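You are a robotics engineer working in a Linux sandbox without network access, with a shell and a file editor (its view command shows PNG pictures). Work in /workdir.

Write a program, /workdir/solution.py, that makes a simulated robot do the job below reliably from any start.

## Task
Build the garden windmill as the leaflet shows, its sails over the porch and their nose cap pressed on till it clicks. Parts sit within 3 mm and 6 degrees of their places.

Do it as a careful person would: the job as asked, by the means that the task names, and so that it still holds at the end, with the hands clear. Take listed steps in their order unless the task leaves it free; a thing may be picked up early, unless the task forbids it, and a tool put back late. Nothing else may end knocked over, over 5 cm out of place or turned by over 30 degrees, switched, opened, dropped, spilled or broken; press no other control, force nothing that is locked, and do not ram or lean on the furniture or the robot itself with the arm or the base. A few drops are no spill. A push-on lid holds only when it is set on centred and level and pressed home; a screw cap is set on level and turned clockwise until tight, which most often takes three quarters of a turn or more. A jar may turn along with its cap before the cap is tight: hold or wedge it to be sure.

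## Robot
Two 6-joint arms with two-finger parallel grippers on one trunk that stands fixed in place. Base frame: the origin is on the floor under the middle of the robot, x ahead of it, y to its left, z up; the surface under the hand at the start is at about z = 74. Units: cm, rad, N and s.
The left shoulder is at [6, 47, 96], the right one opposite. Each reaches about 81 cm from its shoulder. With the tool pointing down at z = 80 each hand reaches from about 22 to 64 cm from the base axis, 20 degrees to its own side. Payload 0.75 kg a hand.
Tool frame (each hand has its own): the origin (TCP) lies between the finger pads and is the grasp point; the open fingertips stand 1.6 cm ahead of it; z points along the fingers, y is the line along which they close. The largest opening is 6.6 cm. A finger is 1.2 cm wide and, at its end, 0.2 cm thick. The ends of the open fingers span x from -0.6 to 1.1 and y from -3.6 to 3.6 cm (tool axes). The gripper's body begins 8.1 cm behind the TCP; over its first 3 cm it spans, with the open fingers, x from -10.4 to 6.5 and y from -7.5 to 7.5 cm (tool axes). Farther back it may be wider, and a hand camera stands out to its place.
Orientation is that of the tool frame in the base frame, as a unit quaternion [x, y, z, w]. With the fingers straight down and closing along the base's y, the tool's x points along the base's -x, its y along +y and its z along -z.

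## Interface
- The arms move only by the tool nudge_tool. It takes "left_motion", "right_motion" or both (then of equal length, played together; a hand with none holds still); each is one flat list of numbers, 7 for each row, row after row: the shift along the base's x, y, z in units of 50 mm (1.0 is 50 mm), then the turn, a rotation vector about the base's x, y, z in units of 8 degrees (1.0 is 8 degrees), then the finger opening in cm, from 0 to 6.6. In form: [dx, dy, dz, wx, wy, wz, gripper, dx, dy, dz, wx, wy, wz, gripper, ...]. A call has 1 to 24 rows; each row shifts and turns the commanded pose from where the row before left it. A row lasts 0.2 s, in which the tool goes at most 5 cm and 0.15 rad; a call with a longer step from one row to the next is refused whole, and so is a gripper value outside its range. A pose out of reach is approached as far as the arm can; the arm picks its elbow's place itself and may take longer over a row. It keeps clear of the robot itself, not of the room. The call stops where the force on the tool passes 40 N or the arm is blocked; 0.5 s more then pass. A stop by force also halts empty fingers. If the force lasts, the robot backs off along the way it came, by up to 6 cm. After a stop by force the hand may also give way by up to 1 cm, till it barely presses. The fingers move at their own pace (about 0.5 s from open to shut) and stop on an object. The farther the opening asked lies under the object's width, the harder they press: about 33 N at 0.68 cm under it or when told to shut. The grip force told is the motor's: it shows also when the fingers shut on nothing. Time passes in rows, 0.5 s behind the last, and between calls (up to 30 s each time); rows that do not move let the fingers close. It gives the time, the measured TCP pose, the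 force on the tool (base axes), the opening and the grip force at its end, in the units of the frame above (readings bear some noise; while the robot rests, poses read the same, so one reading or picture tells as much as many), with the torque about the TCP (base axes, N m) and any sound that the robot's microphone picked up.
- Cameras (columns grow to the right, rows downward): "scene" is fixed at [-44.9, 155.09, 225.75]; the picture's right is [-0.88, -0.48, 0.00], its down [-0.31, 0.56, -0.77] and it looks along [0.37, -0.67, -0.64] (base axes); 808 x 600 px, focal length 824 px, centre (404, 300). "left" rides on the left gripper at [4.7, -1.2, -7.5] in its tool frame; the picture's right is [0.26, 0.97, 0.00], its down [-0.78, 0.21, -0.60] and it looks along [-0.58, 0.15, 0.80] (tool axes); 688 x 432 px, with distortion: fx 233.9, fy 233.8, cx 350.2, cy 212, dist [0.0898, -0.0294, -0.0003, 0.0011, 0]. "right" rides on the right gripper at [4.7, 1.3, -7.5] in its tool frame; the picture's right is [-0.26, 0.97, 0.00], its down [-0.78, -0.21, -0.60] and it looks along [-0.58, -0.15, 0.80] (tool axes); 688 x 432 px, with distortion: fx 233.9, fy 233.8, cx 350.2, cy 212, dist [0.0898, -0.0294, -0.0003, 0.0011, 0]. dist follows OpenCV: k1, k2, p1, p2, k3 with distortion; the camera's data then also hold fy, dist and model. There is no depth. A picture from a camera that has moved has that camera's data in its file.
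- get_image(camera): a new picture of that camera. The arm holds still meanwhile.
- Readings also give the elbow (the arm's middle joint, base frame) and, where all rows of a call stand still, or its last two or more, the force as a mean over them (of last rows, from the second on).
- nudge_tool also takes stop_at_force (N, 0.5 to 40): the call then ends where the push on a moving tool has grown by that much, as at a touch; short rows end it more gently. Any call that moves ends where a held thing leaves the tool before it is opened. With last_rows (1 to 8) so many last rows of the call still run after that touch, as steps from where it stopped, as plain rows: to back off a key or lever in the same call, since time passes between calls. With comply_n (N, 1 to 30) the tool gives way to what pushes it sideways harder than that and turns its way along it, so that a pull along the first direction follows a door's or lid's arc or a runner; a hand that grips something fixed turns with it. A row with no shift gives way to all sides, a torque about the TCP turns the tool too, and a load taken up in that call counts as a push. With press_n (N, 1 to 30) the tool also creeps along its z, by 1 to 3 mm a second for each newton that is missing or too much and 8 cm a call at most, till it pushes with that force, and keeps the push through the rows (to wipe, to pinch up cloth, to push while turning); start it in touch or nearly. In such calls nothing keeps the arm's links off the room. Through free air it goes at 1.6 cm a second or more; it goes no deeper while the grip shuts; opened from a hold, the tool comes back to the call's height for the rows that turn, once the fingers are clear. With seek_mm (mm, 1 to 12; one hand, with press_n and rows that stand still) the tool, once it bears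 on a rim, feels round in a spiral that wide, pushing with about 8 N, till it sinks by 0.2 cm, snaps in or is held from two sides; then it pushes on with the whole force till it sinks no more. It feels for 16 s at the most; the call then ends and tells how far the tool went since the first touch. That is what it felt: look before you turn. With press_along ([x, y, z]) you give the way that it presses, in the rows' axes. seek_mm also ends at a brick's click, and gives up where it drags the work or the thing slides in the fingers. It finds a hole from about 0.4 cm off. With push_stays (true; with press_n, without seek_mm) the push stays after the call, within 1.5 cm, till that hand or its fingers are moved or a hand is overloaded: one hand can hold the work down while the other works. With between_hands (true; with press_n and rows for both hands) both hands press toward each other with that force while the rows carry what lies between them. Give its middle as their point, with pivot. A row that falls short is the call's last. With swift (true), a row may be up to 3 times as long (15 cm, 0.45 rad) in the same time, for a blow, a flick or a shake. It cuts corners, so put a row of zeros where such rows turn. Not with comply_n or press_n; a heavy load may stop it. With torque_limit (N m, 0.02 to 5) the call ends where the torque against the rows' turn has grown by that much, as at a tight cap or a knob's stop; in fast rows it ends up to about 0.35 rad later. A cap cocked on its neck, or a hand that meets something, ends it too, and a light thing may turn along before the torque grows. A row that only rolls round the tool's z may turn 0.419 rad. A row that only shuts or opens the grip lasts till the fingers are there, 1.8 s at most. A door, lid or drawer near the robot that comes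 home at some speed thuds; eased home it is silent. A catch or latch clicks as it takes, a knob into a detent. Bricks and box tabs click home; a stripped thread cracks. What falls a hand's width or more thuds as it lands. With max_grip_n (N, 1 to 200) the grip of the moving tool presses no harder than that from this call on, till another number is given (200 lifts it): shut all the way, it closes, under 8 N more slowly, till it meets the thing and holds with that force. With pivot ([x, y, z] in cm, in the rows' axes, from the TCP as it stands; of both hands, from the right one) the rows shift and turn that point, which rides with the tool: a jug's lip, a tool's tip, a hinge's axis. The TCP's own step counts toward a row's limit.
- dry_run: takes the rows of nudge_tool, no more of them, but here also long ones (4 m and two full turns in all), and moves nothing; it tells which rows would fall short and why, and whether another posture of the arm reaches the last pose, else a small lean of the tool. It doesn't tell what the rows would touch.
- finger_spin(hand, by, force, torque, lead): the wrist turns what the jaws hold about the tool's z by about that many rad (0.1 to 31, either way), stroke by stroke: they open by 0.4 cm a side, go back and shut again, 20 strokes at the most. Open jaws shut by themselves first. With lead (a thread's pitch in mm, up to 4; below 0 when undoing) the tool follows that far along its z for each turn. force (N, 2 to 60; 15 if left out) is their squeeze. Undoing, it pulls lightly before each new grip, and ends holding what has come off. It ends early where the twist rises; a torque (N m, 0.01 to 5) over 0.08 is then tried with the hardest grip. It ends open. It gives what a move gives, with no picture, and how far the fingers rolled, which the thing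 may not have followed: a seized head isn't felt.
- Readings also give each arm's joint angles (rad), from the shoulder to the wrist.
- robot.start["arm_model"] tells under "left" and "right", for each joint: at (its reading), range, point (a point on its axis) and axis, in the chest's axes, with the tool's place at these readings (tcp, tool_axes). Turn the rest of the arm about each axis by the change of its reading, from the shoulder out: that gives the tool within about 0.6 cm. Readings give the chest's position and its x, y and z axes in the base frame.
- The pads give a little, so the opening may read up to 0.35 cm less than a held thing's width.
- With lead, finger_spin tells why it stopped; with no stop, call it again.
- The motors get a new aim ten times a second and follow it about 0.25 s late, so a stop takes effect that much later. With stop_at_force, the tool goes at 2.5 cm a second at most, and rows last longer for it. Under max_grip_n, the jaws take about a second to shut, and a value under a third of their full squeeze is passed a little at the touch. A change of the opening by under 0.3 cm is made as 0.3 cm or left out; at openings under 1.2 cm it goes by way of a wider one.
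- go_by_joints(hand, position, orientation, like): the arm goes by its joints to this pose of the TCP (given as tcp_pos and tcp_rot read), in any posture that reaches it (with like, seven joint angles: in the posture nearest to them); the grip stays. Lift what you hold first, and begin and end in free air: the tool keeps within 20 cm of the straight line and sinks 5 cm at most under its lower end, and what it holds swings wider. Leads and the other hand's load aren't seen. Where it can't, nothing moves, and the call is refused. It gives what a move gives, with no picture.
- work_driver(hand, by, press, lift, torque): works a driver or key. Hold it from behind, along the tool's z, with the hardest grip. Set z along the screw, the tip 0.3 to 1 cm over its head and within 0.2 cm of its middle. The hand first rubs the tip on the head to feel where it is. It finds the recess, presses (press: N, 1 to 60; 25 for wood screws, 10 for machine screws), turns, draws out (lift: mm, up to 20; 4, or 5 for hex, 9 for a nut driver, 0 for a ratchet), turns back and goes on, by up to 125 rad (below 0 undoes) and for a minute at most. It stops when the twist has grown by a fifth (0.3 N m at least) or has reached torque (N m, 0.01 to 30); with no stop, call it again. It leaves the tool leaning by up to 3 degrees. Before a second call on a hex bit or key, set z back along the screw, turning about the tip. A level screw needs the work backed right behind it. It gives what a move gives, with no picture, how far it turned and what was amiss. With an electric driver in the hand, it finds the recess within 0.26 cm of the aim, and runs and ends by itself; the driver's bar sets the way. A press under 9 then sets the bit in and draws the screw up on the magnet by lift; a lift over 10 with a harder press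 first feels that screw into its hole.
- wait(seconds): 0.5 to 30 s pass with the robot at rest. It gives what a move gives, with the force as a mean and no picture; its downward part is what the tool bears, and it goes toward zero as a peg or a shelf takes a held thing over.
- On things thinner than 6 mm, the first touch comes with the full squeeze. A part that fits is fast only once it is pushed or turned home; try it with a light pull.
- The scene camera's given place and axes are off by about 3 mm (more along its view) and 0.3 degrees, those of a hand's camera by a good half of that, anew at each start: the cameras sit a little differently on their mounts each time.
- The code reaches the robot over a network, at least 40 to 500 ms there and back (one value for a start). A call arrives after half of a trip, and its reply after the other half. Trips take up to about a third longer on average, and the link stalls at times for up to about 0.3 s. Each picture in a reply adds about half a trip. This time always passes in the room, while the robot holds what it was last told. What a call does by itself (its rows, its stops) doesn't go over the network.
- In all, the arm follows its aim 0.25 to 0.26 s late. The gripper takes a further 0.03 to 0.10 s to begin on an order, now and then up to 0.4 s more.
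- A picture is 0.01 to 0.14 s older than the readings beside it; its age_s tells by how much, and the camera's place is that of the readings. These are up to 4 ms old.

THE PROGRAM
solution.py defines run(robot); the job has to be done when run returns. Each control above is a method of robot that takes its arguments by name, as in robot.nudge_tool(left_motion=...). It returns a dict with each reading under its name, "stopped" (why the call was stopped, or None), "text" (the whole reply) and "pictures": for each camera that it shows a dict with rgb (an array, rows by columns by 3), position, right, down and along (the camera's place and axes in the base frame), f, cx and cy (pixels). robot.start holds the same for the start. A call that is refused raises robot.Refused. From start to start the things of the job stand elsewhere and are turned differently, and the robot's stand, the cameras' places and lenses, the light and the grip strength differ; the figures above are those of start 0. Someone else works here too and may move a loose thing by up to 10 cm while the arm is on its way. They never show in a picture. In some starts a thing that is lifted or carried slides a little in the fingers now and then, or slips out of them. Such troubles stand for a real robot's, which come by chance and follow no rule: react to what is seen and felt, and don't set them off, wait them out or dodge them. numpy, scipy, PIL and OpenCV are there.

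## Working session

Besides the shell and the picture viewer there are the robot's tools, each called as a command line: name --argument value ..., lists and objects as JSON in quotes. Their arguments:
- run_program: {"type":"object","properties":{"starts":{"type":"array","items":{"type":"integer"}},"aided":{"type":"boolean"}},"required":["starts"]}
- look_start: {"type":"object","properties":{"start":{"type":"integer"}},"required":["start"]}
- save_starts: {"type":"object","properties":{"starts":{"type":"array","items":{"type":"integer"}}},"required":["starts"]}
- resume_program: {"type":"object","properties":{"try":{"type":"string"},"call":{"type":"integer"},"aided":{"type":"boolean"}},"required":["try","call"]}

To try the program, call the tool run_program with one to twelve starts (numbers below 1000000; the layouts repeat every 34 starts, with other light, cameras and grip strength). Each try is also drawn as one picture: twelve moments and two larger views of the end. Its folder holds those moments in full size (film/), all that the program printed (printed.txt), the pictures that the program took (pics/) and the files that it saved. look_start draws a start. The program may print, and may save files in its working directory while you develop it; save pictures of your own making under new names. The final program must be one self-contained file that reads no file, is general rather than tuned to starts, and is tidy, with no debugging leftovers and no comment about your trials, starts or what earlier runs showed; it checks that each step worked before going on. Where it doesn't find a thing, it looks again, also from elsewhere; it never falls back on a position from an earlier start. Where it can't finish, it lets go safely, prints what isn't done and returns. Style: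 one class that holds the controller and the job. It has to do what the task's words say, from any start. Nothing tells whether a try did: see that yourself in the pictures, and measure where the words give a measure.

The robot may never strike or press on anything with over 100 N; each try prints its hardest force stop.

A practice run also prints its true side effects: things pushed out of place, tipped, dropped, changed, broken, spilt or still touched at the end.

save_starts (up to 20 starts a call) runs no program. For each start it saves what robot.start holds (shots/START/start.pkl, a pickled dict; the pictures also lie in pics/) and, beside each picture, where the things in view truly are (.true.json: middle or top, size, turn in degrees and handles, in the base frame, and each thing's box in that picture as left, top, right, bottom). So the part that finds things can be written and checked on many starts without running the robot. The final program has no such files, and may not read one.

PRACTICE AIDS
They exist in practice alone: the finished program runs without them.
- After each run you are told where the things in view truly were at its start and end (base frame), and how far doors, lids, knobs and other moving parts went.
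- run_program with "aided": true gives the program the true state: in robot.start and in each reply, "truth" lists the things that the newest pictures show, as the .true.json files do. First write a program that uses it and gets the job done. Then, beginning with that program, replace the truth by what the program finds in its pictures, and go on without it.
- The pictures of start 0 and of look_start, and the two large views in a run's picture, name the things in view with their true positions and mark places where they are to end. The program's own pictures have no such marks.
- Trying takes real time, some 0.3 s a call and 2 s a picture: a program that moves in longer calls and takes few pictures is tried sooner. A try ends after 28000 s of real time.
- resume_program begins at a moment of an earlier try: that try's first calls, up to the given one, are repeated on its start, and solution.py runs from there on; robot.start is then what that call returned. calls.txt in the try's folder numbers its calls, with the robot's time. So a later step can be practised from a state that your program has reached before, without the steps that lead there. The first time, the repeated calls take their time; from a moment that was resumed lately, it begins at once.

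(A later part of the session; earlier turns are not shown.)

```bash
cd /workdir && cat src/a_geom.py src/b_models.py
```

```text
"""Builds the garden windmill with two arms, guided by the hand cameras.

Every part has a solid model. Its edges are fitted to the pictures, and one Kalman filter turns
the fits into the places of all parts and the true geometry of both arms. Grasps and paths are
planned on the same models. Lengths are in cm, angles in rad, poses are 4 x 4 matrices.
"""
from types import SimpleNamespace as Bag

import cv2
import numpy as np
from numpy.linalg import inv
from scipy.ndimage import distance_transform_edt
from scipy.spatial import ConvexHull
from scipy.spatial.transform import Rotation

DEG = np.pi / 180
X, Y, Z = range(3)
UP = np.array([0.0, 0.0, 1.0])
TABLE = 74.0
HANDS = ("left", "right")
OTHER = dict(left="right", right="left")


# ---------------------------------------------------------------- poses

def move(x=0.0, y=0.0, z=0.0):
    pose = np.zeros(np.broadcast(x, y, z).shape + (4, 4)) + np.eye(4)
    pose[..., X, 3], pose[..., Y, 3], pose[..., Z, 3] = x, y, z
    return pose


def spin(axis, angle):
    pose = np.zeros(np.shape(angle) + (4, 4)) + np.eye(4)
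    a, b = (axis + 1) % 3, (axis + 2) % 3
    pose[..., a, a] = pose[..., b, b] = np.cos(angle)
    pose[..., b, a] = np.sin(angle)
    pose[..., a, b] = -pose[..., b, a]
    return pose


def upright(x, y, z, yaw):
    return move(x, y, z) @ spin(Z, yaw)


def shifted(pose, by):
    return move(*np.moveaxis(np.asarray(by), -1, 0)) @ pose


def apply(pose, points):
    return np.asarray(points) @ np.swapaxes(pose[..., :3, :3], -1, -2) + pose[..., None, :3, 3]


def place_of(pose):
    return pose[..., :3, 3]


def yaw_of(pose):
    return np.arctan2(pose[..., Y, X], pose[..., X, X])


def twist(step):
    """The pose of a shift and a rotation vector."""
    pose = move(step[..., X], step[..., Y], step[..., Z])
    pose[..., :3, :3] = Rotation.from_rotvec(step[..., 3:]).as_matrix()
    return pose


def untwist(pose):
    return np.concatenate([place_of(pose), Rotation.from_matrix(pose[..., :3, :3]).as_rotvec()], -1)


def adjoint(pose):
    """Carries a small twist from the pose's own axes into the axes that the pose is given in."""
    axes, (x, y, z) = pose[:3, :3], place_of(pose)
    out = np.zeros((6, 6))
    out[:3, :3] = out[3:, 3:] = axes
    out[:3, 3:] = np.array([[0, -z, y], [z, 0, -x], [-y, x, 0]]) @ axes
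    return out


def wrap(angle, period=2 * np.pi):
    return (angle + period / 2) % period - period / 2


def length(vector):
    return np.sqrt(np.square(vector).sum(-1))


def unit(vector):
    return vector / (length(vector)[..., None] + 1e-12)


# ---------------------------------------------------------------- solid models

PAINTS = dict(
    table=(217, 177, 113), green=(96, 130, 93), brick=(235, 140, 100), slab=(188, 180, 152),
    white=(295, 290, 262), pale=(278, 236, 150), thatch=(194, 160, 98), tar=(100, 92, 78),
    red=(250, 95, 70), cream=(255, 243, 197), yellow=(295, 238, 90), rack=(146, 111, 68),
    block=(195, 148, 92), iron=(80, 72, 62), plank=(228, 183, 107), door=(96, 130, 93), hole=(45, 40, 32),
    paper=(330, 330, 310))
SIDE_LIGHT = np.array([0.52, 0.46, 0.39])


def box(x0, x1, y0, y1, z0, z1):
    return np.array([(x, y, z) for x in (x0, x1) for y in (y0, y1) for z in (z0, z1)], float)


def post(width, depth, z0, z1):
    return box(-width / 2, width / 2, -depth / 2, depth / 2, z0, z1)


def stub(width, depth, z0, z1):
    """A post with a bevelled top."""
    return np.vstack([post(width, depth, z0, z1 - 0.22), post(width - 0.3, depth - 0.3, z0, z1)[1::2]])


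def lathe(sides, *rings):
    """Corners of a solid with a regular section; each ring is a width across flats and a height."""
    angles = (np.arange(sides) + 0.5) * 2 * np.pi / sides
    scale = 0.5 / np.cos(np.pi / sides)
    return np.array([(w * scale * np.cos(a), w * scale * np.sin(a), z) for w, z in rings for a in angles])


def prism(outline, y0, y1):
    return np.array([(x, y, z) for y in (y0, y1) for x, z in outline], float)


def around(times, shapes):
    return [(apply(spin(Z, k * 2 * np.pi / times), corners), paint)
            for k in range(times) for corners, paint in shapes]


def mirrored(shapes):
    return [(corners * (side, 1, 1), paint) for side in (1, -1) for corners, paint in shapes]


def solid_set(shapes, spacing):
    """Face planes and points along the edges of a union of convex, painted solids."""
    planes, points, tangents = [], [], []
    for corners, _ in shapes:
        faces = ConvexHull(corners).equations
        faces = faces[np.unique(faces.round(4) + 0.0, axis=0, return_index=True)[1]]
        on_face = (np.abs(corners @ faces[:, :3].T + faces[:, 3]) < 1e-3).astype(int)
        planes.append(faces)
        for a, b in corners[np.argwhere(np.triu(on_face @ on_face.T, 1) >= 2)]:
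            count = max(1, round(length(b - a) / spacing))
            points += [a + (b - a) * (k + 0.5) / count for k in range(count)]
            tangents += [unit(b - a)] * count
    counts = [len(faces) for faces in planes]
    corners = np.vstack([corners for corners, _ in shapes])
    solids = Bag(shapes=shapes, planes=np.vstack(planes), first=np.cumsum([0] + counts[:-1]),
                 owner=np.repeat(np.arange(len(shapes)), counts), corners=corners,
                 low=corners.min(0), high=corners.max(0),
                 paints=np.array([PAINTS[paint] for _, paint in shapes], float))
    outside = distance_to(solids, np.array(points)) > -1e-3
    solids.points, solids.tangents = np.array(points)[outside], np.array(tangents)[outside]
    return solids


def distance_to(solids, points):
    """A lower bound of each point's distance from the solids; below zero inside."""
    heights = points @ solids.planes[:, :3].T + solids.planes[:, 3]
    return np.maximum.reduceat(heights, solids.first, axis=1).min(1)


def model(shapes, key, turns=1, bulk=None, grips=()):
    """A thing: its looks, the paint that gives it away, its symmetry, its bulk and where to hold it."""
    thing = solid_set(shapes, 0.16)
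    thing.key, thing.turns, thing.grips, thing.templates = key, turns, grips, {}
    thing.bulk = solid_set([(corners, key) for corners in bulk] if bulk else shapes, 1.2)
    thing.radius, thing.middle = length(thing.corners[:, :2]).max(), (thing.low + thing.high) / 2
    thing.weight = 0.006 * sum(ConvexHull(corners).volume for corners, _ in shapes)
    return thing


def grip(across, width, depth, tilts, at=(0, 0), spare=1.4, cost=0.0):
    """Jaws closing at these headings, fingertips down to this height, the tool leaning by these angles."""
    return [Bag(pose=upright(*at, depth + 0.3 * np.cos(t) + 0.5 * abs(np.sin(t)), a * DEG) @ spin(Y, np.pi + t) @ inv(PAD),
                width=width, opening=min(width + spare, WIDEST), cost=cost + (abs(t) - abs(tilts[0]) * DEG) ** 2)
            for a in across for t in np.multiply(tilts, DEG)]


PAD = move(0.4, 0, 1.25)
WIDEST = 6.6
BY_X, BY_Y = (90, 270), (0, 180)
LEANS = (0, 10, -10, 20, -20, 30, -30, 40, -40, 50, -50, 60, -60)


def pegged(shapes, height, key, turns, bulk):
    peg = stub(3, 3, height, height + 1.41)
    return model(shapes + [(peg, "pale")], key, turns, bulk + [peg], grip(BY_X + BY_Y, 3.0, height + 0.25, LEANS))


def foot_model():
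    slab, body = stub(15, 15, 0, 1.42), lathe(8, (9.6, 1.42), (9.6, 5.79))
    frame = mirrored([(box(1.37, 1.69, -6.75, -4.7, 1.42, 1.91), "white")])
    frame.append((box(-1.69, 1.69, -7.09, -6.75, 1.42, 1.91), "white"))
    windows = around(4, [(box(-0.7, 0.7, -4.91, -4.7, 2.93, 4.6), "slab")])[1:]
    return pegged([(slab, "slab"), (body, "brick")] + frame + windows, 5.79, "brick", 1,
                  [slab, body, box(-1.69, 1.69, -7.09, -4.7, 1.42, 1.91)])


def porch_model():
    return model([(post(2.6, 1.8, 0, 3.19), "white"), (prism([(-1.3, 3.19), (1.3, 3.19), (0, 3.92)], -0.9, 0.9), "red"),
                  (box(-0.79, 0.79, -0.95, -0.8, 0.6, 2.91), "door")], "red", grips=grip(BY_X, 2.6, 2.0, LEANS))


def deck_model():
    slant = np.tan(np.pi / 8)
    walls = [[(side * r * slant, -r, 0) for side in (1, -1) for r in radii] for radii in ((7.08, 7.41), (7.99, 8.3))]
    end = np.array([(2.74, -7.41, 0), (2.74, -7.99, 0)])
    walls.append(np.vstack([end, apply(spin(Z, np.pi / 4), end * (-1, 1, 1)), [(7.99 * slant, -7.99, 0)]]))
    rim = around(8, [(np.vstack([wall + 0.8 * UP, wall + 1.57 * UP]), "green") for wall in walls])
    plinth = lathe(8, (9.2, 0.8), (9.2, 1.8))
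    return pegged([(lathe(8, (16.6, 0), (16.6, 0.8)), "plank"), (plinth, "white")] + rim, 1.8, "white", 4,
                  [lathe(8, (16.6, 0), (16.6, 1.57)), plinth])


def railing_model():
    balusters = [(post(0.42, 0.37, 1.1, 2.62) + (0.82 * k, 0, 0), "white") for k in range(-3, 4)]
    return model([(post(5.4, 0.5, 0, 1.1), "white"), (post(5.4, 0.48, 2.62, 3.2), "white")] + balusters,
                 "white", 2, [post(5.4, 0.5, 0, 3.2)],
                 grip(BY_Y, 0.5, 2.55, LEANS[:9]) + grip(BY_X, 5.4, 2.6, LEANS[:9], spare=0.8, cost=0.5))


def storey_model(width, height, window):
    body = lathe(8, (width, 0), (width - 1.2, height - 0.01))
    windows = around(4, [(box(-window / 2, window / 2, 0.25 - width / 2, -2, 1.35, 1.35 + 1.19 * window), "slab")])
    return pegged([(body, "thatch")] + windows, height - 0.01, "pale", 4, [body])


def floor_model():
    base = post(5.8, 7.8, 0, 1.8)
    cheeks = [box(0.5, 1.85, -2.06, 2.94, 1.8, 2.6), box(1.12, 1.85, -2.94, -2.06, 1.8, 2.6),
              box(0.5, 1.85, -3.4, -2.94, 1.8, 2.6)]
    return model([(base, "green"), (box(-1.85, 1.85, 2.94, 3.4, 1.8, 2.6), "pale"),
                  (box(-2.4, 2.4, -3.95, -3.8, 0.33, 1.47), "white")] + mirrored([(cheek, "pale") for cheek in cheeks]),
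                 "green", 1, [base, post(3.7, 6.8, 1.8, 2.6)], grip(BY_X, 3.7, 1.98, LEANS))


def shaft_model():
    pieces = [post(0.8, 1.6, 0, 7.6), post(2, 1.6, 5.0, 5.7), stub(0.8, 1.2, 7.6, 8.8), stub(0.6, 0.9, 8.8, 10.0),
              lathe(12, (0.47, 10.0), (0.47, 10.7), (0.25, 10.88))]
    return model([(piece, "iron") for piece in pieces], "iron", 2,
                 grips=grip(BY_X, 0.8, 6.6, (50, -50, 40, -40, 60, -60, 70, -70, 30, -30)))


def roof_model():
    def arch(radius):
        return [(radius * np.cos(a), 1.2 + radius * np.sin(a)) for a in np.linspace(0, np.pi, 13)]

    body = prism([(-2.91, 0), (2.91, 0)] + arch(2.91), -3.9, 3.9)
    gable = [(prism(arch(2.48), -3.92, -3.8), "thatch")] + mirrored([(box(0.5, 1.95, -3.92, -3.8, 0, 1.2), "thatch")])
    holes = [(box(-0.5, 0.5, -3.93, -3.8, 0, 1.68), "hole"),
             (prism([(-0.35, 3), (0.35, 3), (-0.35, 4.08), (0.35, 4.08), (0, 4.12)], -0.45, 0.25), "hole")]
    return model([(body, "tar")] + gable + holes, "tar", 1, [body], grip(BY_X, 5.8, 0.5, LEANS))


def sails_model(cloth, hole_x, hole_y):
    arm = [(box(hole_x / 2, 1.4, -1.4, 1.4, 0, 1.2), "green"),
           (box(-hole_x / 2, hole_x / 2, hole_y / 2, 1.4, 0, 1.2), "green"),
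           (box(1.4, 11.6, -0.33, 0.33, 0, 0.6), "green"), (box(3.2, 11.55, -3.4, -0.33, 0, 0.39), cloth)]
    bulk = [post(2.8, 2.8, 0, 1.2), post(23.2, 0.66, 0, 0.6)] + [corners for corners, _ in around(2, arm[3:])]
    return model(around(2, arm), cloth, 2, bulk, grip(BY_Y, 2.8, 0.25, LEANS[:11]))


def finial_model():
    ball = lathe(12, *[(1.19 * np.cos(a), 3.21 + 0.59 * np.sin(a)) for a in np.arange(-75, 80, 30) * DEG])
    pieces = [lathe(12, (0.3, 0), (0.56, 0.18), (0.56, 1.1)), lathe(12, (1.37, 1.1), (1.37, 2.4), (0.95, 2.6)), ball]
    return model([(piece, "red") for piece in pieces], "red", 24,
                 [lathe(8, (0.56, 0), (0.56, 1.1)), lathe(8, (1.4, 1.1), (1.4, 2.4), (1.1, 3.8))],
                 grip(range(0, 360, 15), 1.4, 1.45, LEANS[:11]))


def nose_model():
    return model([(lathe(20, (1.99, 0), (1.99, 1.33), (1.2, 1.64), (0.3, 1.72)), "yellow")], "yellow", 24,
                 [lathe(8, (2, 0), (2, 1.7))], grip(range(0, 360, 15), 2.0, 0.3, LEANS[:11]))


RACK_PLACES = [move(x, 3.4 * row - 5.1, 1.0) for row in range(4) for x in (-3.5, 3.5)]
RACK = [(post(14, 12.4, 0, 1.0), "rack")] + [(box(-6.75, 6.75, y + 0.31 * side, y + 0.67 * side, 1.0, 1.7), "rack")
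                                             for y in (-5.1, -1.7, 1.7, 5.1) for side in (1, -1)]
BLOCK = [(post(6, 5, 0, 3.2), "block"), (box(-3, 3, -7.5, -2.5, 0, 2), "block"),
         (box(-0.35, 0.35, -5.85, -5.15, 1.9, 2.01), "hole")]
BOARD = apply(spin(X, -29 * DEG), post(42, 0.02, 0, 30.2))
MODELS = dict(
    foot=foot_model(), porch=porch_model(), deck=deck_model(), railing=railing_model(),
    large=storey_model(9.2, 4.4, 1.35), medium=storey_model(8.0, 4.2, 1.17),
    small=storey_model(6.8, 4.0, 1.0), floor=floor_model(), shaft=shaft_model(), roof=roof_model(),
    cream=sails_model("cream", 0.85, 1.27), red=sails_model("red", 0.96, 0.66),
    finial=finial_model(), nose=nose_model(), rack=model(RACK, "rack", 2, [post(14, 12.4, 0, 1.7)]),
    block=model(BLOCK, "block"),
    leaflet=model([(BOARD, "paper")], "paper", 1, [np.vstack([BOARD, BOARD * (1, 1, 0)])]))
MODELS["full rack"] = model(RACK + [(apply(at, post(5.4, 0.5, 0, 3.2)), "white") for at in RACK_PLACES], "white", 2)
MODELS["full block"] = model(BLOCK + [(corners + 0.6 * UP, paint) for corners, paint in MODELS["shaft"].shapes], "iron")
```

```bash
cd /workdir && cat src/c_arm.py src/d_vision.py
```

```text
# ---------------------------------------------------------------- the arm

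SHOULDERS = dict(left=move(6, 47, 96), right=move(6, -47, 96))
JOINT_SIGNS = dict(left=np.array([-1, 1, 1, -1, 1, -1]), right=np.ones(6))
JOINT_AXES = (Z, Y, Y, Z, Y, Z)
LINKS = (move(), move(), move(5.955, 0, 30), move(z=30), move(), move(z=19.97))
JOINT_LOW = np.array([-2.0, -0.9, 0.45, -2.95, 0.28, -2.95])
JOINT_HIGH = np.array([2.0, 1.2, 2.75, 2.95, 2.0, 2.95])
STIFFNESS = np.array([43, 190, 160, 10.6, 37, 10.4]) * 100
RUN_UP = np.array([4, 8, 10, 10, 10, 10]) / 1000
PARKED = np.array([0.0, -0.45, 1.9, 0.0, 1.2, 0.0])
PLATFORM = solid_set([(box(-25, 17.8, -62, 62, 70, 84.3), "iron")]
                     + [(box(-2, 14, y - 8, y + 8, 83, 101), "iron") for y in (47, -47)], 50)


def joint_frames(joints):
    """The frame behind each joint, from the shoulder; the last is the tool's."""
    frames = [np.eye(4)]
    for j in range(6):
        frames.append(frames[-1] @ LINKS[j] @ spin(JOINT_AXES[j], joints[..., j]))
    return frames[1:]


def solve_joints(pose):
    """Joint angles for tool poses given from the shoulder; out of reach, the arm comes out straight."""
    x, y, z = np.moveaxis(place_of(pose) - 19.97 * pose[..., :3, Z], -1, 0)
    upper, crook = np.hypot(5.955, 30), np.arctan2(5.955, 30)
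    bend = np.arccos(np.clip((x * x + y * y + z * z - upper ** 2 - 900) / (60 * upper), -1, 1))
    waist = np.arctan2(y, x)
    lift = np.arctan2(np.hypot(x, y), z) - np.arctan2(30 * np.sin(bend), upper + 30 * np.cos(bend)) - crook
    wrist = spin(Y, -lift - bend - crook) @ spin(Z, -waist) @ pose
    return np.stack([waist, lift, bend + crook, np.arctan2(wrist[..., Y, Z], wrist[..., X, Z]),
                     np.arccos(np.clip(wrist[..., Z, Z], -1, 1)), np.arctan2(wrist[..., Z, Y], -wrist[..., Z, X])], -1)


def joint_motion(joints, axes):
    """How each joint moves axes that ride with the tool and are given from the shoulder."""
    return np.transpose([adjoint(inv(axes) @ frame)[:, 3 + axis] for frame, axis in zip(joint_frames(joints), JOINT_AXES)])


def tool_steps(track):
    """The shifts and turns of the tool from each posture to the next."""
    poses = joint_frames(track)[-1]
    turns = Rotation.from_matrix(poses[1:, :3, :3] @ np.swapaxes(poses[:-1, :3, :3], 1, 2))
    return np.diff(place_of(poses), axis=0), turns.as_rotvec()


def strides(track, shift, turn):
    """How many steps of at most this shift and turn it takes from each posture to the next."""
    shifts, turns = tool_steps(track)
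    return np.max([length(shifts) / shift, length(turns) / turn, np.abs(np.diff(track, axis=0)).max(1) / turn], axis=0)


def resample(track, marks, wanted):
    return np.transpose([np.interp(wanted, marks, column) for column in np.transpose(track)])


def joint_room(joints):
    """How far the joint nearest to an end of its working range is from it."""
    return np.minimum(joints - JOINT_LOW, JOINT_HIGH - joints).min(-1)


def aims_for(joints, ways, force=(0, 0, 0)):
    """The aims that bring the joints there against gravity and friction, the pads bearing with this force.

    Each joint comes the way given; a way of 0 leaves it at rest.
    """
    frames = joint_frames(joints)
    elbow, wrist, pads = place_of(frames[2]), place_of(frames[3]), place_of(frames[5] @ PAD)
    hand = place_of(frames[5] @ move(-1.5, 0, -10.5)) - wrist
    weight = 0.081 * elbow + 0.119 * wrist + 0.074 * hand
    shoulder, roll, pitch = ((np.cross(lever, -UP) * frames[j][..., :3, JOINT_AXES[j]]).sum(-1)
                             for j, lever in ((1, weight), (3, 0.074 * hand), (4, 0.074 * hand)))
    sag = np.stack(np.broadcast_arrays(0, 3 + 2.95 * shoulder, 6.5, 9 * roll, 6 * pitch, 0), -1)
    play = np.stack(np.broadcast_arrays(3.2, 10.3 + 1.5 * shoulder, 8.5, 4, 4, 4), -1)
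    torques = np.stack([(np.cross(pads - place_of(frame), force) * frame[..., :3, axis]).sum(-1)
                        for frame, axis in zip(frames, JOINT_AXES)], -1)
    return joints + (ways * play - sag) / 1000 + torques / STIFFNESS


FINGER = np.array([(x, 0.11 * (1.4 - z) + outer * thickness, z) for outer in (0, 1) for x, z, thickness in (
    (-0.1, 1.55, 0.25), (0.92, 1.55, 0.25), (2.3, -5.2, 2.1), (-2.6, -5.2, 2.1))])
KNUCKLE = prism([(1.9, -3.6), (2.8, -4.8), (2.8, -5.5), (2.2, -7.3), (-2.2, -7.3), (-2.7, -5.3)], 0.65, 3.0)
JAW = solid_set([(FINGER + np.sign(FINGER - (0.4, 0, 0)) * (0.08, 0, 0.08), "hole"), (KNUCKLE, "hole")], 50)
FINGER_POINTS = np.vstack([FINGER, solid_set([(FINGER, "iron")], 0.7).points, KNUCKLE,
                           np.linspace(FINGER[4:6].mean(0), FINGER[6:].mean(0), 8)])
HAND_BALLS = np.array(
    [(0, y, -9.9, 2.0) for y in (-5.8, -3, 0, 3, 5.8)] + [(5.0, y, -8.6, 1.7) for y in (-1.2, 1.2)]
    + [(3, 0, -10.5, 2.2), (-4.5, 0, -12.5, 2.6)] + [(-8, y, z, 2.7) for y in (-1, 1) for z in (-10.6, -13)]
    + [(0, 0, z, 3.6) for z in (-13, -16.5, -20)])
FOREARM_BALLS = np.array([(0, 0, z, 3.6) for z in np.arange(-30, 0, 4.3)])


def jaw_points(points, opening):
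    return np.vstack([(points + (0, opening / 2, 0)) * (1, side, 1) for side in (1, -1)])


def hand_balls(opening):
    """Centres and radii of balls that stand for the gripper and a margin round it, in the tool's axes."""
    fingers = jaw_points(FINGER_POINTS, opening)
    return np.vstack([np.c_[fingers, 0.06 * (1.55 - fingers[:, Z])], HAND_BALLS + (0, 0, 0, 0.5)])


def finger_balls(opening):
    """A few balls that enclose the fingers."""
    return np.array([(0, side * (opening / 2 + y), z, radius) for side in (1, -1)
                     for y, z, radius in ((0.2, 0.6, 1.2), (0.8, -2, 2), (1.6, -5.5, 2.9))])


def drawn_back(tools, out, distance):
    """Tool poses moved midway between this direction and their own way back."""
    return shifted(tools, distance * unit(unit(out) - tools[..., :3, Z]))


def fits_in(offsets, blur):
    """The chance that a part goes into its opening when it is this far off."""
    return (0.5 - 0.5 * np.tanh((np.abs(offsets) - 0.07) / blur)).prod(-1)


def load_balls(thing, pose):
    points = np.vstack([thing.bulk.corners, thing.bulk.points])
    points = np.vstack([points, thing.middle + (points[::3] - thing.middle) * (0.5, 0.5, 1)])
    return np.c_[apply(pose, points), np.zeros(len(points))]


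def gaps(centres, radii, obstacles, far=3.0):
    """For each set of balls, how near it comes to a (solids, pose) of the list; at most `far`."""
    gap = np.full(len(centres), far)
    low, high = centres - (radii + far)[:, None], centres + (radii + far)[:, None]
    lowest, highest = low.min(1), high.max(1)
    for solids, pose in obstacles:
        corners = apply(pose, solids.corners)
        sets = np.flatnonzero(((highest > corners.min(0)) & (lowest < corners.max(0))).all(-1))
        rows, balls = np.nonzero(((high[sets] > corners.min(0)) & (low[sets] < corners.max(0))).all(-1))
        if len(rows):
            np.minimum.at(gap, sets[rows], distance_to(solids, apply(inv(pose), centres[sets[rows], balls])) - radii[balls])
    return gap


# ---------------------------------------------------------------- pictures

SIGHTS = np.array([(np.sin(lean) * np.cos(a), np.sin(lean) * np.sin(a), np.cos(lean))
                   for lean, count in ((0, 1), (22 * DEG, 8), (42 * DEG, 12), (60 * DEG, 16))
                   for a in np.arange(count) * 2 * np.pi / count])


def tones(rgb):
    """Brightness and two colour differences, scaled for finding edges."""
    r, g, b = rgb[..., 0], rgb[..., 1], rgb[..., 2]
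    total = r + g + b + 60
    return np.stack([total / 520, 3.5 * (r - g) / total, 1.6 * (r + g - 2 * b) / total], -1)


def plain_tones(rgb):
    """Like tones, but blur mixes these evenly, so that edges stay where they are."""
    return (rgb / np.float32(255)) ** 1.4 @ np.array([(1, 3, 1.5), (1, -3, 1.5), (1, 0, -3)], np.float32)


def project(view, points):
    return points[..., :2] / np.maximum(points[..., 2:], 1e-3) * view.f + view.centre


def rays_of(view, pixels):
    return np.c_[(pixels - view.centre) / view.f, np.ones(len(pixels))]


def on_level(view, pixels, height):
    """Where the rays through these pixels meet a level plane."""
    rays, eye = rays_of(view, pixels) @ view.pose[:3, :3].T, place_of(view.pose)
    return eye + rays * ((height - eye[Z]) / np.minimum(rays[:, Z], -1e-3))[:, None]


def table_outline(views):
    """Half-planes (a, b, c) of the table top: a x + b y + c is below zero on it."""
    grid = np.stack(np.meshgrid(np.arange(10.0, 88), np.arange(-85.0, 85), [TABLE]), -1)[:, :, 0]
    wood, seen = 0, 0.01
    for view in views:
        pixels = project(view, apply(inv(view.pose), grid))
        wood, seen = wood + lookup(np.sqrt(view.wood) * view.free, pixels), seen + lookup(view.free, pixels)
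    top = cv2.morphologyEx((wood / seen > 0.5).astype(np.uint8), cv2.MORPH_OPEN, np.ones((5, 5)))
    patches = cv2.connectedComponents(cv2.morphologyEx(top, cv2.MORPH_CLOSE, np.ones((7, 7))))[1] * top
    return ConvexHull(grid[patches == np.bincount(patches[top > 0]).argmax()][:, :2]).equations


def ahead(points):
    """Whether points lie where the table roughly is."""
    return (points[..., X] > 19) & (points[..., X] < 88) & (np.abs(points[..., Y]) < 68)


def lookup(image, pixels):
    flat = np.clip(pixels, -9, 9999).astype(np.float32).reshape(len(pixels), -1, 2)
    return cv2.remap(image, flat, None, cv2.INTER_LINEAR).reshape(pixels.shape[:-1] + image.shape[2:])


def blank_out(view, mask, corners, margin):
    """Strikes a convex solid, given in the camera's axes, from a mask."""
    front, back = corners[corners[:, Z] >= 0.3], corners[corners[:, Z] < 0.3][:, None]
    if len(front):
        cut = back + (front - back) * ((0.3 - back[..., Z]) / (front[:, Z] - back[..., Z]))[..., None]
        hull = cv2.convexHull(project(view, np.vstack([front, cut.reshape(-1, 3)])).round().astype(np.int32))
        cv2.fillConvexPoly(mask, hull, 0)
        cv2.polylines(mask, [hull], True, 0, 2 * margin + 1)


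def camera_pose(picture):
    pose = move(*picture["position"])
    pose[:3, :3] = Rotation.from_matrix(np.array([picture[k] for k in ("right", "down", "along")]).T).as_matrix()
    return pose


def develop(picture):
    """A picture without lens distortion, with its tones and its light as judged by the table top."""
    f, centre = picture["f"], np.array([picture["cx"], picture["cy"]])
    lens, ideal = (np.array([[f, 0, centre[0]], [0, fy, centre[1]], [0, 0, 1]]) for fy in (picture.get("fy", f), f))
    inner = np.pad(np.ones(np.subtract(picture["rgb"].shape[:2], 8), np.uint8), 4)
    rgb, free = (cv2.undistort(image, lens, np.array(picture.get("dist", np.zeros(5))), None, ideal)
                 for image in (np.asarray(picture["rgb"], np.uint8), inner))
    view = Bag(rgb=rgb, f=f, centre=centre, pose=camera_pose(picture), free=free * inner, light=np.ones(3),
               tone=tones(cv2.GaussianBlur(rgb.astype(np.float32), (0, 0), 0.6)),
               plain=cv2.GaussianBlur(plain_tones(rgb), (0, 0), 0.6))
    pixels = np.argwhere(free[::8, ::8])[:, ::-1] * 8
    wood = rgb[pixels[:, 1], pixels[:, 0]].astype(float)
    wood = wood[ahead(on_level(view, pixels, TABLE)) & (wood[:, 0] > 90) & (wood[:, 1] > 1.1 * wood[:, 2])]
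    if len(wood) > 30:
        view.light = np.percentile(wood, 55, axis=0) / PAINTS["table"]
    view.wood = likeness(view, view.tone, np.array(PAINTS["table"]), np.float32(1))
    return view


def cast(bodies, rays):
    """Depth, paint, normal and body number where each ray first meets a (solids, pose) of the list."""
    hit = Bag(depth=np.full(len(rays), np.inf), paint=np.zeros((len(rays), 3)) + PAINTS["table"],
              normal=np.zeros((len(rays), 3)), body=np.full(len(rays), -1))
    for number, (solids, pose) in enumerate(bodies):
        eye, along = place_of(inv(pose)), rays @ pose[:3, :3] + 1e-12
        a, b = (solids.low - eye) / along, (solids.high - eye) / along
        near = np.flatnonzero(np.minimum(a, b).max(1).clip(0) < np.minimum(np.maximum(a, b).min(1), hit.depth))
        if not len(near):
            continue
        slope = solids.planes[:, :3] @ along[near].T + 1e-12
        reach = -(solids.planes[:, :3] @ eye + solids.planes[:, 3])[:, None] / slope
        entries = np.where(slope < 0, reach, -np.inf)
        entry = np.maximum.reduceat(entries, solids.first)
        leave = np.minimum.reduceat(np.where(slope > 0, reach, np.inf), solids.first)
        entry[(entry >= leave) | (entry <= 0)] = np.inf
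        solid, depth = entry.argmin(0), entry.min(0)
        face = ((entries == depth) & (solids.owner[:, None] == solid)).argmax(0)
        first = depth < hit.depth[near]
        near = near[first]
        hit.depth[near], hit.paint[near], hit.body[near] = depth[first], solids.paints[solid[first]], number
        hit.normal[near] = solids.planes[face[first], :3] @ pose[:3, :3].T
    return hit


def shaded(hit, up):
    """The colours of a cast under light from above, and how much each surface faces that light."""
    facing = np.where(hit.body < 0, 1, np.clip(hit.normal @ up, -0.2, 1))
    return hit.paint * (SIDE_LIGHT + (1 - SIDE_LIGHT) * facing[:, None]), facing


def likeness(view, seen, colours, facing):
    """From 0 to 1: how well the tones seen agree with these colours in the picture's light."""
    due = tones(np.minimum(colours * view.light, 255)).astype(np.float32)
    slack = (0.32 - 0.14 * facing).astype(np.float32)
    miss = (np.log((seen[..., 0] + 1e-3) / due[..., 0]) / slack) ** 2
    miss += ((seen[..., 1] - due[..., 1]) / (0.06 + 0.25 * np.abs(due[..., 1] - 0.24))) ** 2
    miss += ((seen[..., 2] - due[..., 2]) / (0.07 + 0.15 * np.abs(due[..., 2] - 0.47))) ** 2
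    return 1 / (1 + 0.25 * miss) ** 2


def templates(thing, rest):
    """For each line of sight, points on and around a thing that rests so.

    A row holds the point, the thing's colour there or next to it, how much that surface faces the light,
    whether the point is on the thing, and whether it bears the key paint.
    """
    key = rest.round(2).tobytes()
    if key not in thing.templates:
        corners, rows, random = apply(rest, thing.corners), [], np.random.default_rng(0)
        middle = (corners.min(0) + corners.max(0)) / 2
        for sight in SIGHTS:
            eye = move(*(middle + (30 + thing.radius) * sight)) @ spin(Z, np.arctan2(sight[Y], sight[X]))
            eye = eye @ spin(Y, np.arccos(sight[Z]) + np.pi)
            flat = project(Bag(f=1, centre=0), apply(inv(eye), corners))
            step = np.sqrt(np.ptp(flat, axis=0).prod()) / 36
            halo = round(0.012 / step) + 1
            grid = np.stack(np.meshgrid(*(np.arange(low - 2 * halo * step, high + 2 * halo * step, step)
                                          for low, high in zip(flat.min(0), flat.max(0))), [1.0]), -1)
            hit = cast([(thing, inv(eye) @ rest)], grid.reshape(-1, 3))
            away, nearest = distance_transform_edt(hit.body.reshape(grid.shape[:2]) < 0, return_indices=True)
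            away, nearest = away.ravel(), np.ravel_multi_index(nearest, away.shape).ravel()
            used = np.flatnonzero((away == 0) | ((away > halo) & (away <= 2 * halo)))
            colours, facing = shaded(hit, eye[Z, :3])
            _, group, sizes = np.unique(hit.paint[used] @ (1, 1e3, 1e6) + 0.5 * (facing[used] > 0.5),
                                        return_inverse=True, return_counts=True)
            share = np.cumsum(sizes[np.sort(group)] ** -0.5)
            order = np.lexsort((random.random(len(used)), group))
            drawn = used[order[np.searchsorted(share, (np.arange(120) + 0.5) / 120 * share[-1])]]
            source = nearest[drawn]
            rows.append(np.c_[apply(eye, grid.reshape(-1, 3)[drawn] * hit.depth[source, None]), colours[source],
                              facing[source], away[drawn] == 0, (hit.paint[drawn] == PAINTS[thing.key]).all(1)])
        thing.templates[key] = np.array(rows, np.float32)
    return thing.templates[key]


def match(view, template, spots, stride=1):
    """How much a picture speaks for a thing at each (x, y, yaw); what it doesn't show counts nothing."""
    poses = inv(view.pose) @ upright(spots[:, 0], spots[:, 1], TABLE, spots[:, 2])
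    toward_eye = -np.einsum("nij,ni->nj", poses[:, :3, :3], place_of(poses)) - template[0, :, :3].mean(0)
    rows = template[(toward_eye @ SIGHTS.T).argmax(1), ::stride]
    pixels = project(view, apply(poses.astype(np.float32), rows[..., :3]))
    like = likeness(view, lookup(view.tone, pixels), rows[..., 3:6], rows[..., 6])
    ground = lookup(view.ground, pixels)
    vote = 0.6 * (like - ground - 0.02) / (like + ground + 0.02) + 0.4 * (like - ground)
    return (np.where(rows[..., 7] > 0, vote, -np.maximum(vote, 0)) * lookup(view.unclaimed, pixels)).mean(1)


def search(views, thing, rest, random, allowed, keep=4):
    """The likeliest poses of a thing on the table by its colours, each with the pictures that show it best."""
    template = templates(thing, rest)
    marks = template[template[..., 8] > 0]
    typical = marks[marks[:, 6].argsort()[[len(marks) // 3, len(marks) * 5 // 6]]]
    seeds, scores = [np.zeros((0, 3))], [np.zeros(0)]
    for view in views:
        like = np.maximum(*(likeness(view, view.tone[::2, ::2], mark[3:6], mark[6]) for mark in typical))
        like = (like - view.ground[::2, ::2]) * view.unclaimed[::2, ::2]
        pixels = np.argwhere(like > 0.1)[:, ::-1] * 2
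        pixels = pixels[allowed(on_level(view, pixels, TABLE))]
        if not len(pixels):
            continue
        _, cell, crowd = np.unique(pixels // 24 @ (1, 99), return_inverse=True, return_counts=True)
        chance = like[pixels[:, 1] // 2, pixels[:, 0] // 2].astype(float) ** 2 / np.sqrt(crowd[cell])
        count = min(8 * len(pixels), 800 + 3000 // len(views))
        pixels = pixels[random.choice(len(pixels), count, p=chance / chance.sum())]
        mark, yaw = marks[random.integers(len(marks), size=count), None, :3], random.uniform(-np.pi, np.pi, count)
        places = on_level(view, pixels, TABLE + mark[:, 0, Z]) - apply(spin(Z, yaw), mark)[:, 0]
        seeds.append(np.c_[places[:, :2], yaw])
        scores.append(match(view, template, seeds[-1], 3))
    seeds, found = np.vstack(seeds)[np.argsort(-np.concatenate(scores))], []
    spread = np.array([0.5 + 0.15 * thing.radius, 0.5 + 0.15 * thing.radius, 0.12 + 1 / thing.radius])
    while len(seeds) and len(found) < keep:
        near = length(seeds[:, :2] - seeds[0, :2]) < 2 + 0.6 * thing.radius
        spots, seeds = seeds[near][:6], seeds[~near]
        pose = upright(spots[0, 0], spots[0, 1], TABLE, spots[0, 2])
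        shown = np.array([lookup(view.unclaimed, project(view, apply(inv(view.pose) @ pose, template[0, :, :3]))).mean()
                          for view in views])
        nearest = np.argsort(-shown / [length(place_of(view.pose) - place_of(pose)) for view in views])[:3]
        for scale in (1, 0.8, 0.6, 0.4, 0.3, 0.2, 0.12, 0.07):
            tries = np.repeat(spots[:max(1, round(6 * scale))], 20, axis=0)
            tries[1:] += random.normal(size=tries[1:].shape) * spread * scale
            tries = np.vstack([tries, spots[0] + np.outer(np.arange(1, 8), (0, 0, np.pi / 4))])
            score = sum(match(views[k], template, tries) for k in nearest) / (shown[nearest].sum() + 0.3)
            spots = tries[np.argsort(-score)]
        found.append(Bag(score=score.max(), pose=upright(spots[0, 0], spots[0, 1], TABLE, spots[0, 2]) @ rest,
                         views=[views[k] for k in nearest if shown[k] > 0.25]))
    return found


def visible_edges(view, bodies):
    """The edges of the first body that should show, with the change of tone due across each."""
    thing, pose = bodies[0]
    points, tangents = apply(pose, thing.points), thing.tangents @ pose[:3, :3].T
    flat = points[:, :2] / np.maximum(points[:, 2:], 1e-3)
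    along = tangents[:, :2] - flat * tangents[:, 2:]
    span = length(along) * 0.16 * view.f / np.maximum(points[:, Z], 1e-3)
    span *= (points[:, Z] > 2) & (lookup(view.free, project(view, points)) > 0)
    pitch = max(2.5, span.sum() / 900)
    used = np.flatnonzero(np.diff(np.cumsum(span) // pitch, prepend=0))
    points, flat, along = points[used], flat[used], unit(along[used])
    normals = np.c_[-along[:, 1], along[:, 0]]
    hit = cast(bodies, np.c_[np.r_[flat - 2e-4 * normals, flat + 2e-4 * normals], np.ones(2 * len(flat))])
    before, behind = np.split(tones(np.minimum(shaded(hit, view.pose[Z, :3])[0] * view.light, 270)), 2)
    shows = np.abs(np.minimum(*np.split(hit.depth, 2)) - points[:, Z]) < 0.03 + 0.002 * points[:, Z]
    smooth = np.equal(*np.split(hit.paint, 2)).all(1) & (np.multiply(*np.split(hit.normal, 2)).sum(1) > 0.85)
    shows &= (length(behind - before) > 0.1) & ~smooth
    points, normals = points[shows], normals[shows]
    slope = np.c_[normals, -(normals * flat[shows]).sum(1)] * view.f / points[:, 2:] @ pose[:3, :3]
    return Bag(pixels=project(view, points), normals=normals, step=(behind - before)[shows],
               outer=np.minimum(*np.split(hit.body, 2))[shows] < 0, points=apply(inv(pose), points),
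               motion=np.c_[slope, np.cross(apply(inv(pose), points), slope)])


def changes_across(image, edges, reach):
    """The pixels at each half step across each edge, and how much the image changes there."""
    line = edges.pixels[:, None] + np.arange(-reach - 1, reach + 1.1, 0.5)[:, None] * edges.normals[:, None]
    along = edges.normals[:, None, ::-1] * (1, -1)
    profile = sum(lookup(image, line + side * along) for side in (-0.7, 0.7)) / 2
    return line[:, 2:-2], profile[:, 4:] - profile[:, :-4]


def edge_strength(view, edges, reach):
    """From 0 to 1 at each half pixel across each edge: how much the picture shows that edge there."""
    line, change = changes_across(view.tone, edges, reach)
    size = length(change)
    agreement = np.clip((change * unit(edges.step)[:, None]).sum(-1) / (size + 1e-6), 0, 1) ** 2
    size *= np.maximum(agreement, 0.15 * edges.outer[:, None]) * lookup(view.free, line)
    return size ** 2 / (size ** 2 + (0.04 + 0.18 * length(edges.step))[:, None] ** 2)


def rough_fit(view, edges, spread, random):
    """The twist, drawn from this covariance, that lays most edges on edges of the picture."""
    root = np.linalg.cholesky(spread + 1e-12 * np.eye(6))
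    motion = edges.motion @ root
    scatter = np.percentile(length(motion), 80)
    reach = int(min(3.5 * scatter + 2, 36))
    some = slice(None, None, len(motion) // 130 + 1)
    strength = edge_strength(view, Bag(**{key: value[some] for key, value in vars(edges).items()}), reach)
    best, scale, rows = np.zeros((1, 6)), 1.3, np.arange(len(strength))
    while scale * scatter > 0.4:
        blurred = cv2.GaussianBlur(strength, (0, 1), max(0.6 * scale * scatter, 0.5))
        tries = np.vstack([best, best[random.integers(len(best), size=400)] + scale * random.normal(size=(400, 6))])
        columns = np.clip(np.rint(2 * (tries @ motion[some].T + reach)), 0, 4 * reach).astype(int)
        score = blurred[rows, columns].mean(1) * np.exp(-0.006 * np.square(tries).sum(1))
        best, scale = tries[np.argsort(-score)[:6]], 0.6 * scale
    return root @ best[0]


def fine_fit(view, edges, spread, drift):
    """Robust least squares on the edges near by, for a body that has gone `drift` from its prior.

    Gives the further twist, what the picture alone tells of it, and the share of edges found.
    The seventh unknown is how far bright surfaces bleed over dark ones.
    """
    strength, size = edge_strength(view, edges, 3), length(changes_across(view.plain, edges, 3)[1])
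    a, b, c = size[:, :-2], size[:, 1:-1], size[:, 2:]
    peak = (b > a) & (b >= c)
    offsets = np.arange(-2.5, 2.6, 0.5) + 0.25 * (c - a) / np.maximum(2 * b - a - c, 1e-6) * peak
    motion = np.c_[edges.motion, np.tanh(2 * edges.step[:, 0])]
    prior = np.zeros((7, 7))
    prior[:6, :6], prior[6, 6] = inv(spread + 1e-10 * np.eye(6)), 1 / 0.15 ** 2
    step, rows = np.zeros(7), np.arange(len(motion))
    for width in (2.0, 1.4, 1.0, 0.8, 0.8):
        weights = peak * strength[:, 1:-1] / (1 + ((offsets - (motion @ step)[:, None]) / width) ** 2) ** 2
        chosen = weights.argmax(1)
        weighted = motion.T * weights[rows, chosen] * 1.5
        information, pull = weighted @ motion, weighted @ offsets[rows, chosen]
        step = np.linalg.solve(information + prior, pull - prior[:, :6] @ drift)
    share = information[:6, 6] / (information[6, 6] + prior[6, 6])
    return Bag(step=step[:6], information=information[:6, :6] - np.outer(share, information[6, :6]),
               pull=pull[:6] - share * pull[6], weights=weights[rows, chosen], quality=weights.max(1).mean())


def fit_body(view, bodies, spread, random):
    """Fits the first body to the picture; None if too little of it shows."""
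    (thing, pose), drift = bodies[0], np.zeros(6)
    edges = visible_edges(view, bodies)
    for turn in range(5):
        if len(edges.pixels) < 10:
            return None
        if turn == 0 and np.einsum("ij,jk,ik->i", edges.motion, spread, edges.motion).mean() > 1:
            step = rough_fit(view, edges, spread, random)
        else:
            fit = fine_fit(view, edges, spread, drift)
            step = fit.step
            if turn == 4 or np.abs(edges.motion @ step).max() < 1.2:
                fit.pull, fit.step, fit.edges = fit.pull + fit.information @ drift, drift + step, edges
                return fit
        drift = drift + step
        edges = visible_edges(view, [(thing, pose @ twist(drift))] + bodies[1:])


def mismatches(view, scenes, region):
    """How badly each of several scenes, drawn over a part of the picture, agrees with it."""
    outside = np.ones_like(view.free)
    blank_out(view, outside, region, 3)
    x, y, width, height = cv2.boundingRect((view.free > outside).astype(np.uint8))
    if width * height < 30:
        return np.zeros(len(scenes))
    stride = int(np.sqrt(width * height) / 110) + 1
    window = np.s_[y:y + height:stride, x:x + width:stride]
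    used, seen = (view.free > outside)[window], view.tone[window]
    rays, misses = rays_of(view, np.mgrid[window][::-1].reshape(2, -1).T), []
    for bodies in scenes:
        colours = shaded(cast(bodies, rays), view.pose[Z, :3])[0].reshape(seen.shape) * view.light
        miss = np.square(seen - tones(cv2.GaussianBlur(np.minimum(colours, 255), (0, 0), 1.0 / stride))).sum(-1)
        misses.append(stride ** 2 * (miss / (miss + 0.3))[used].sum())
    return np.array(misses)
```

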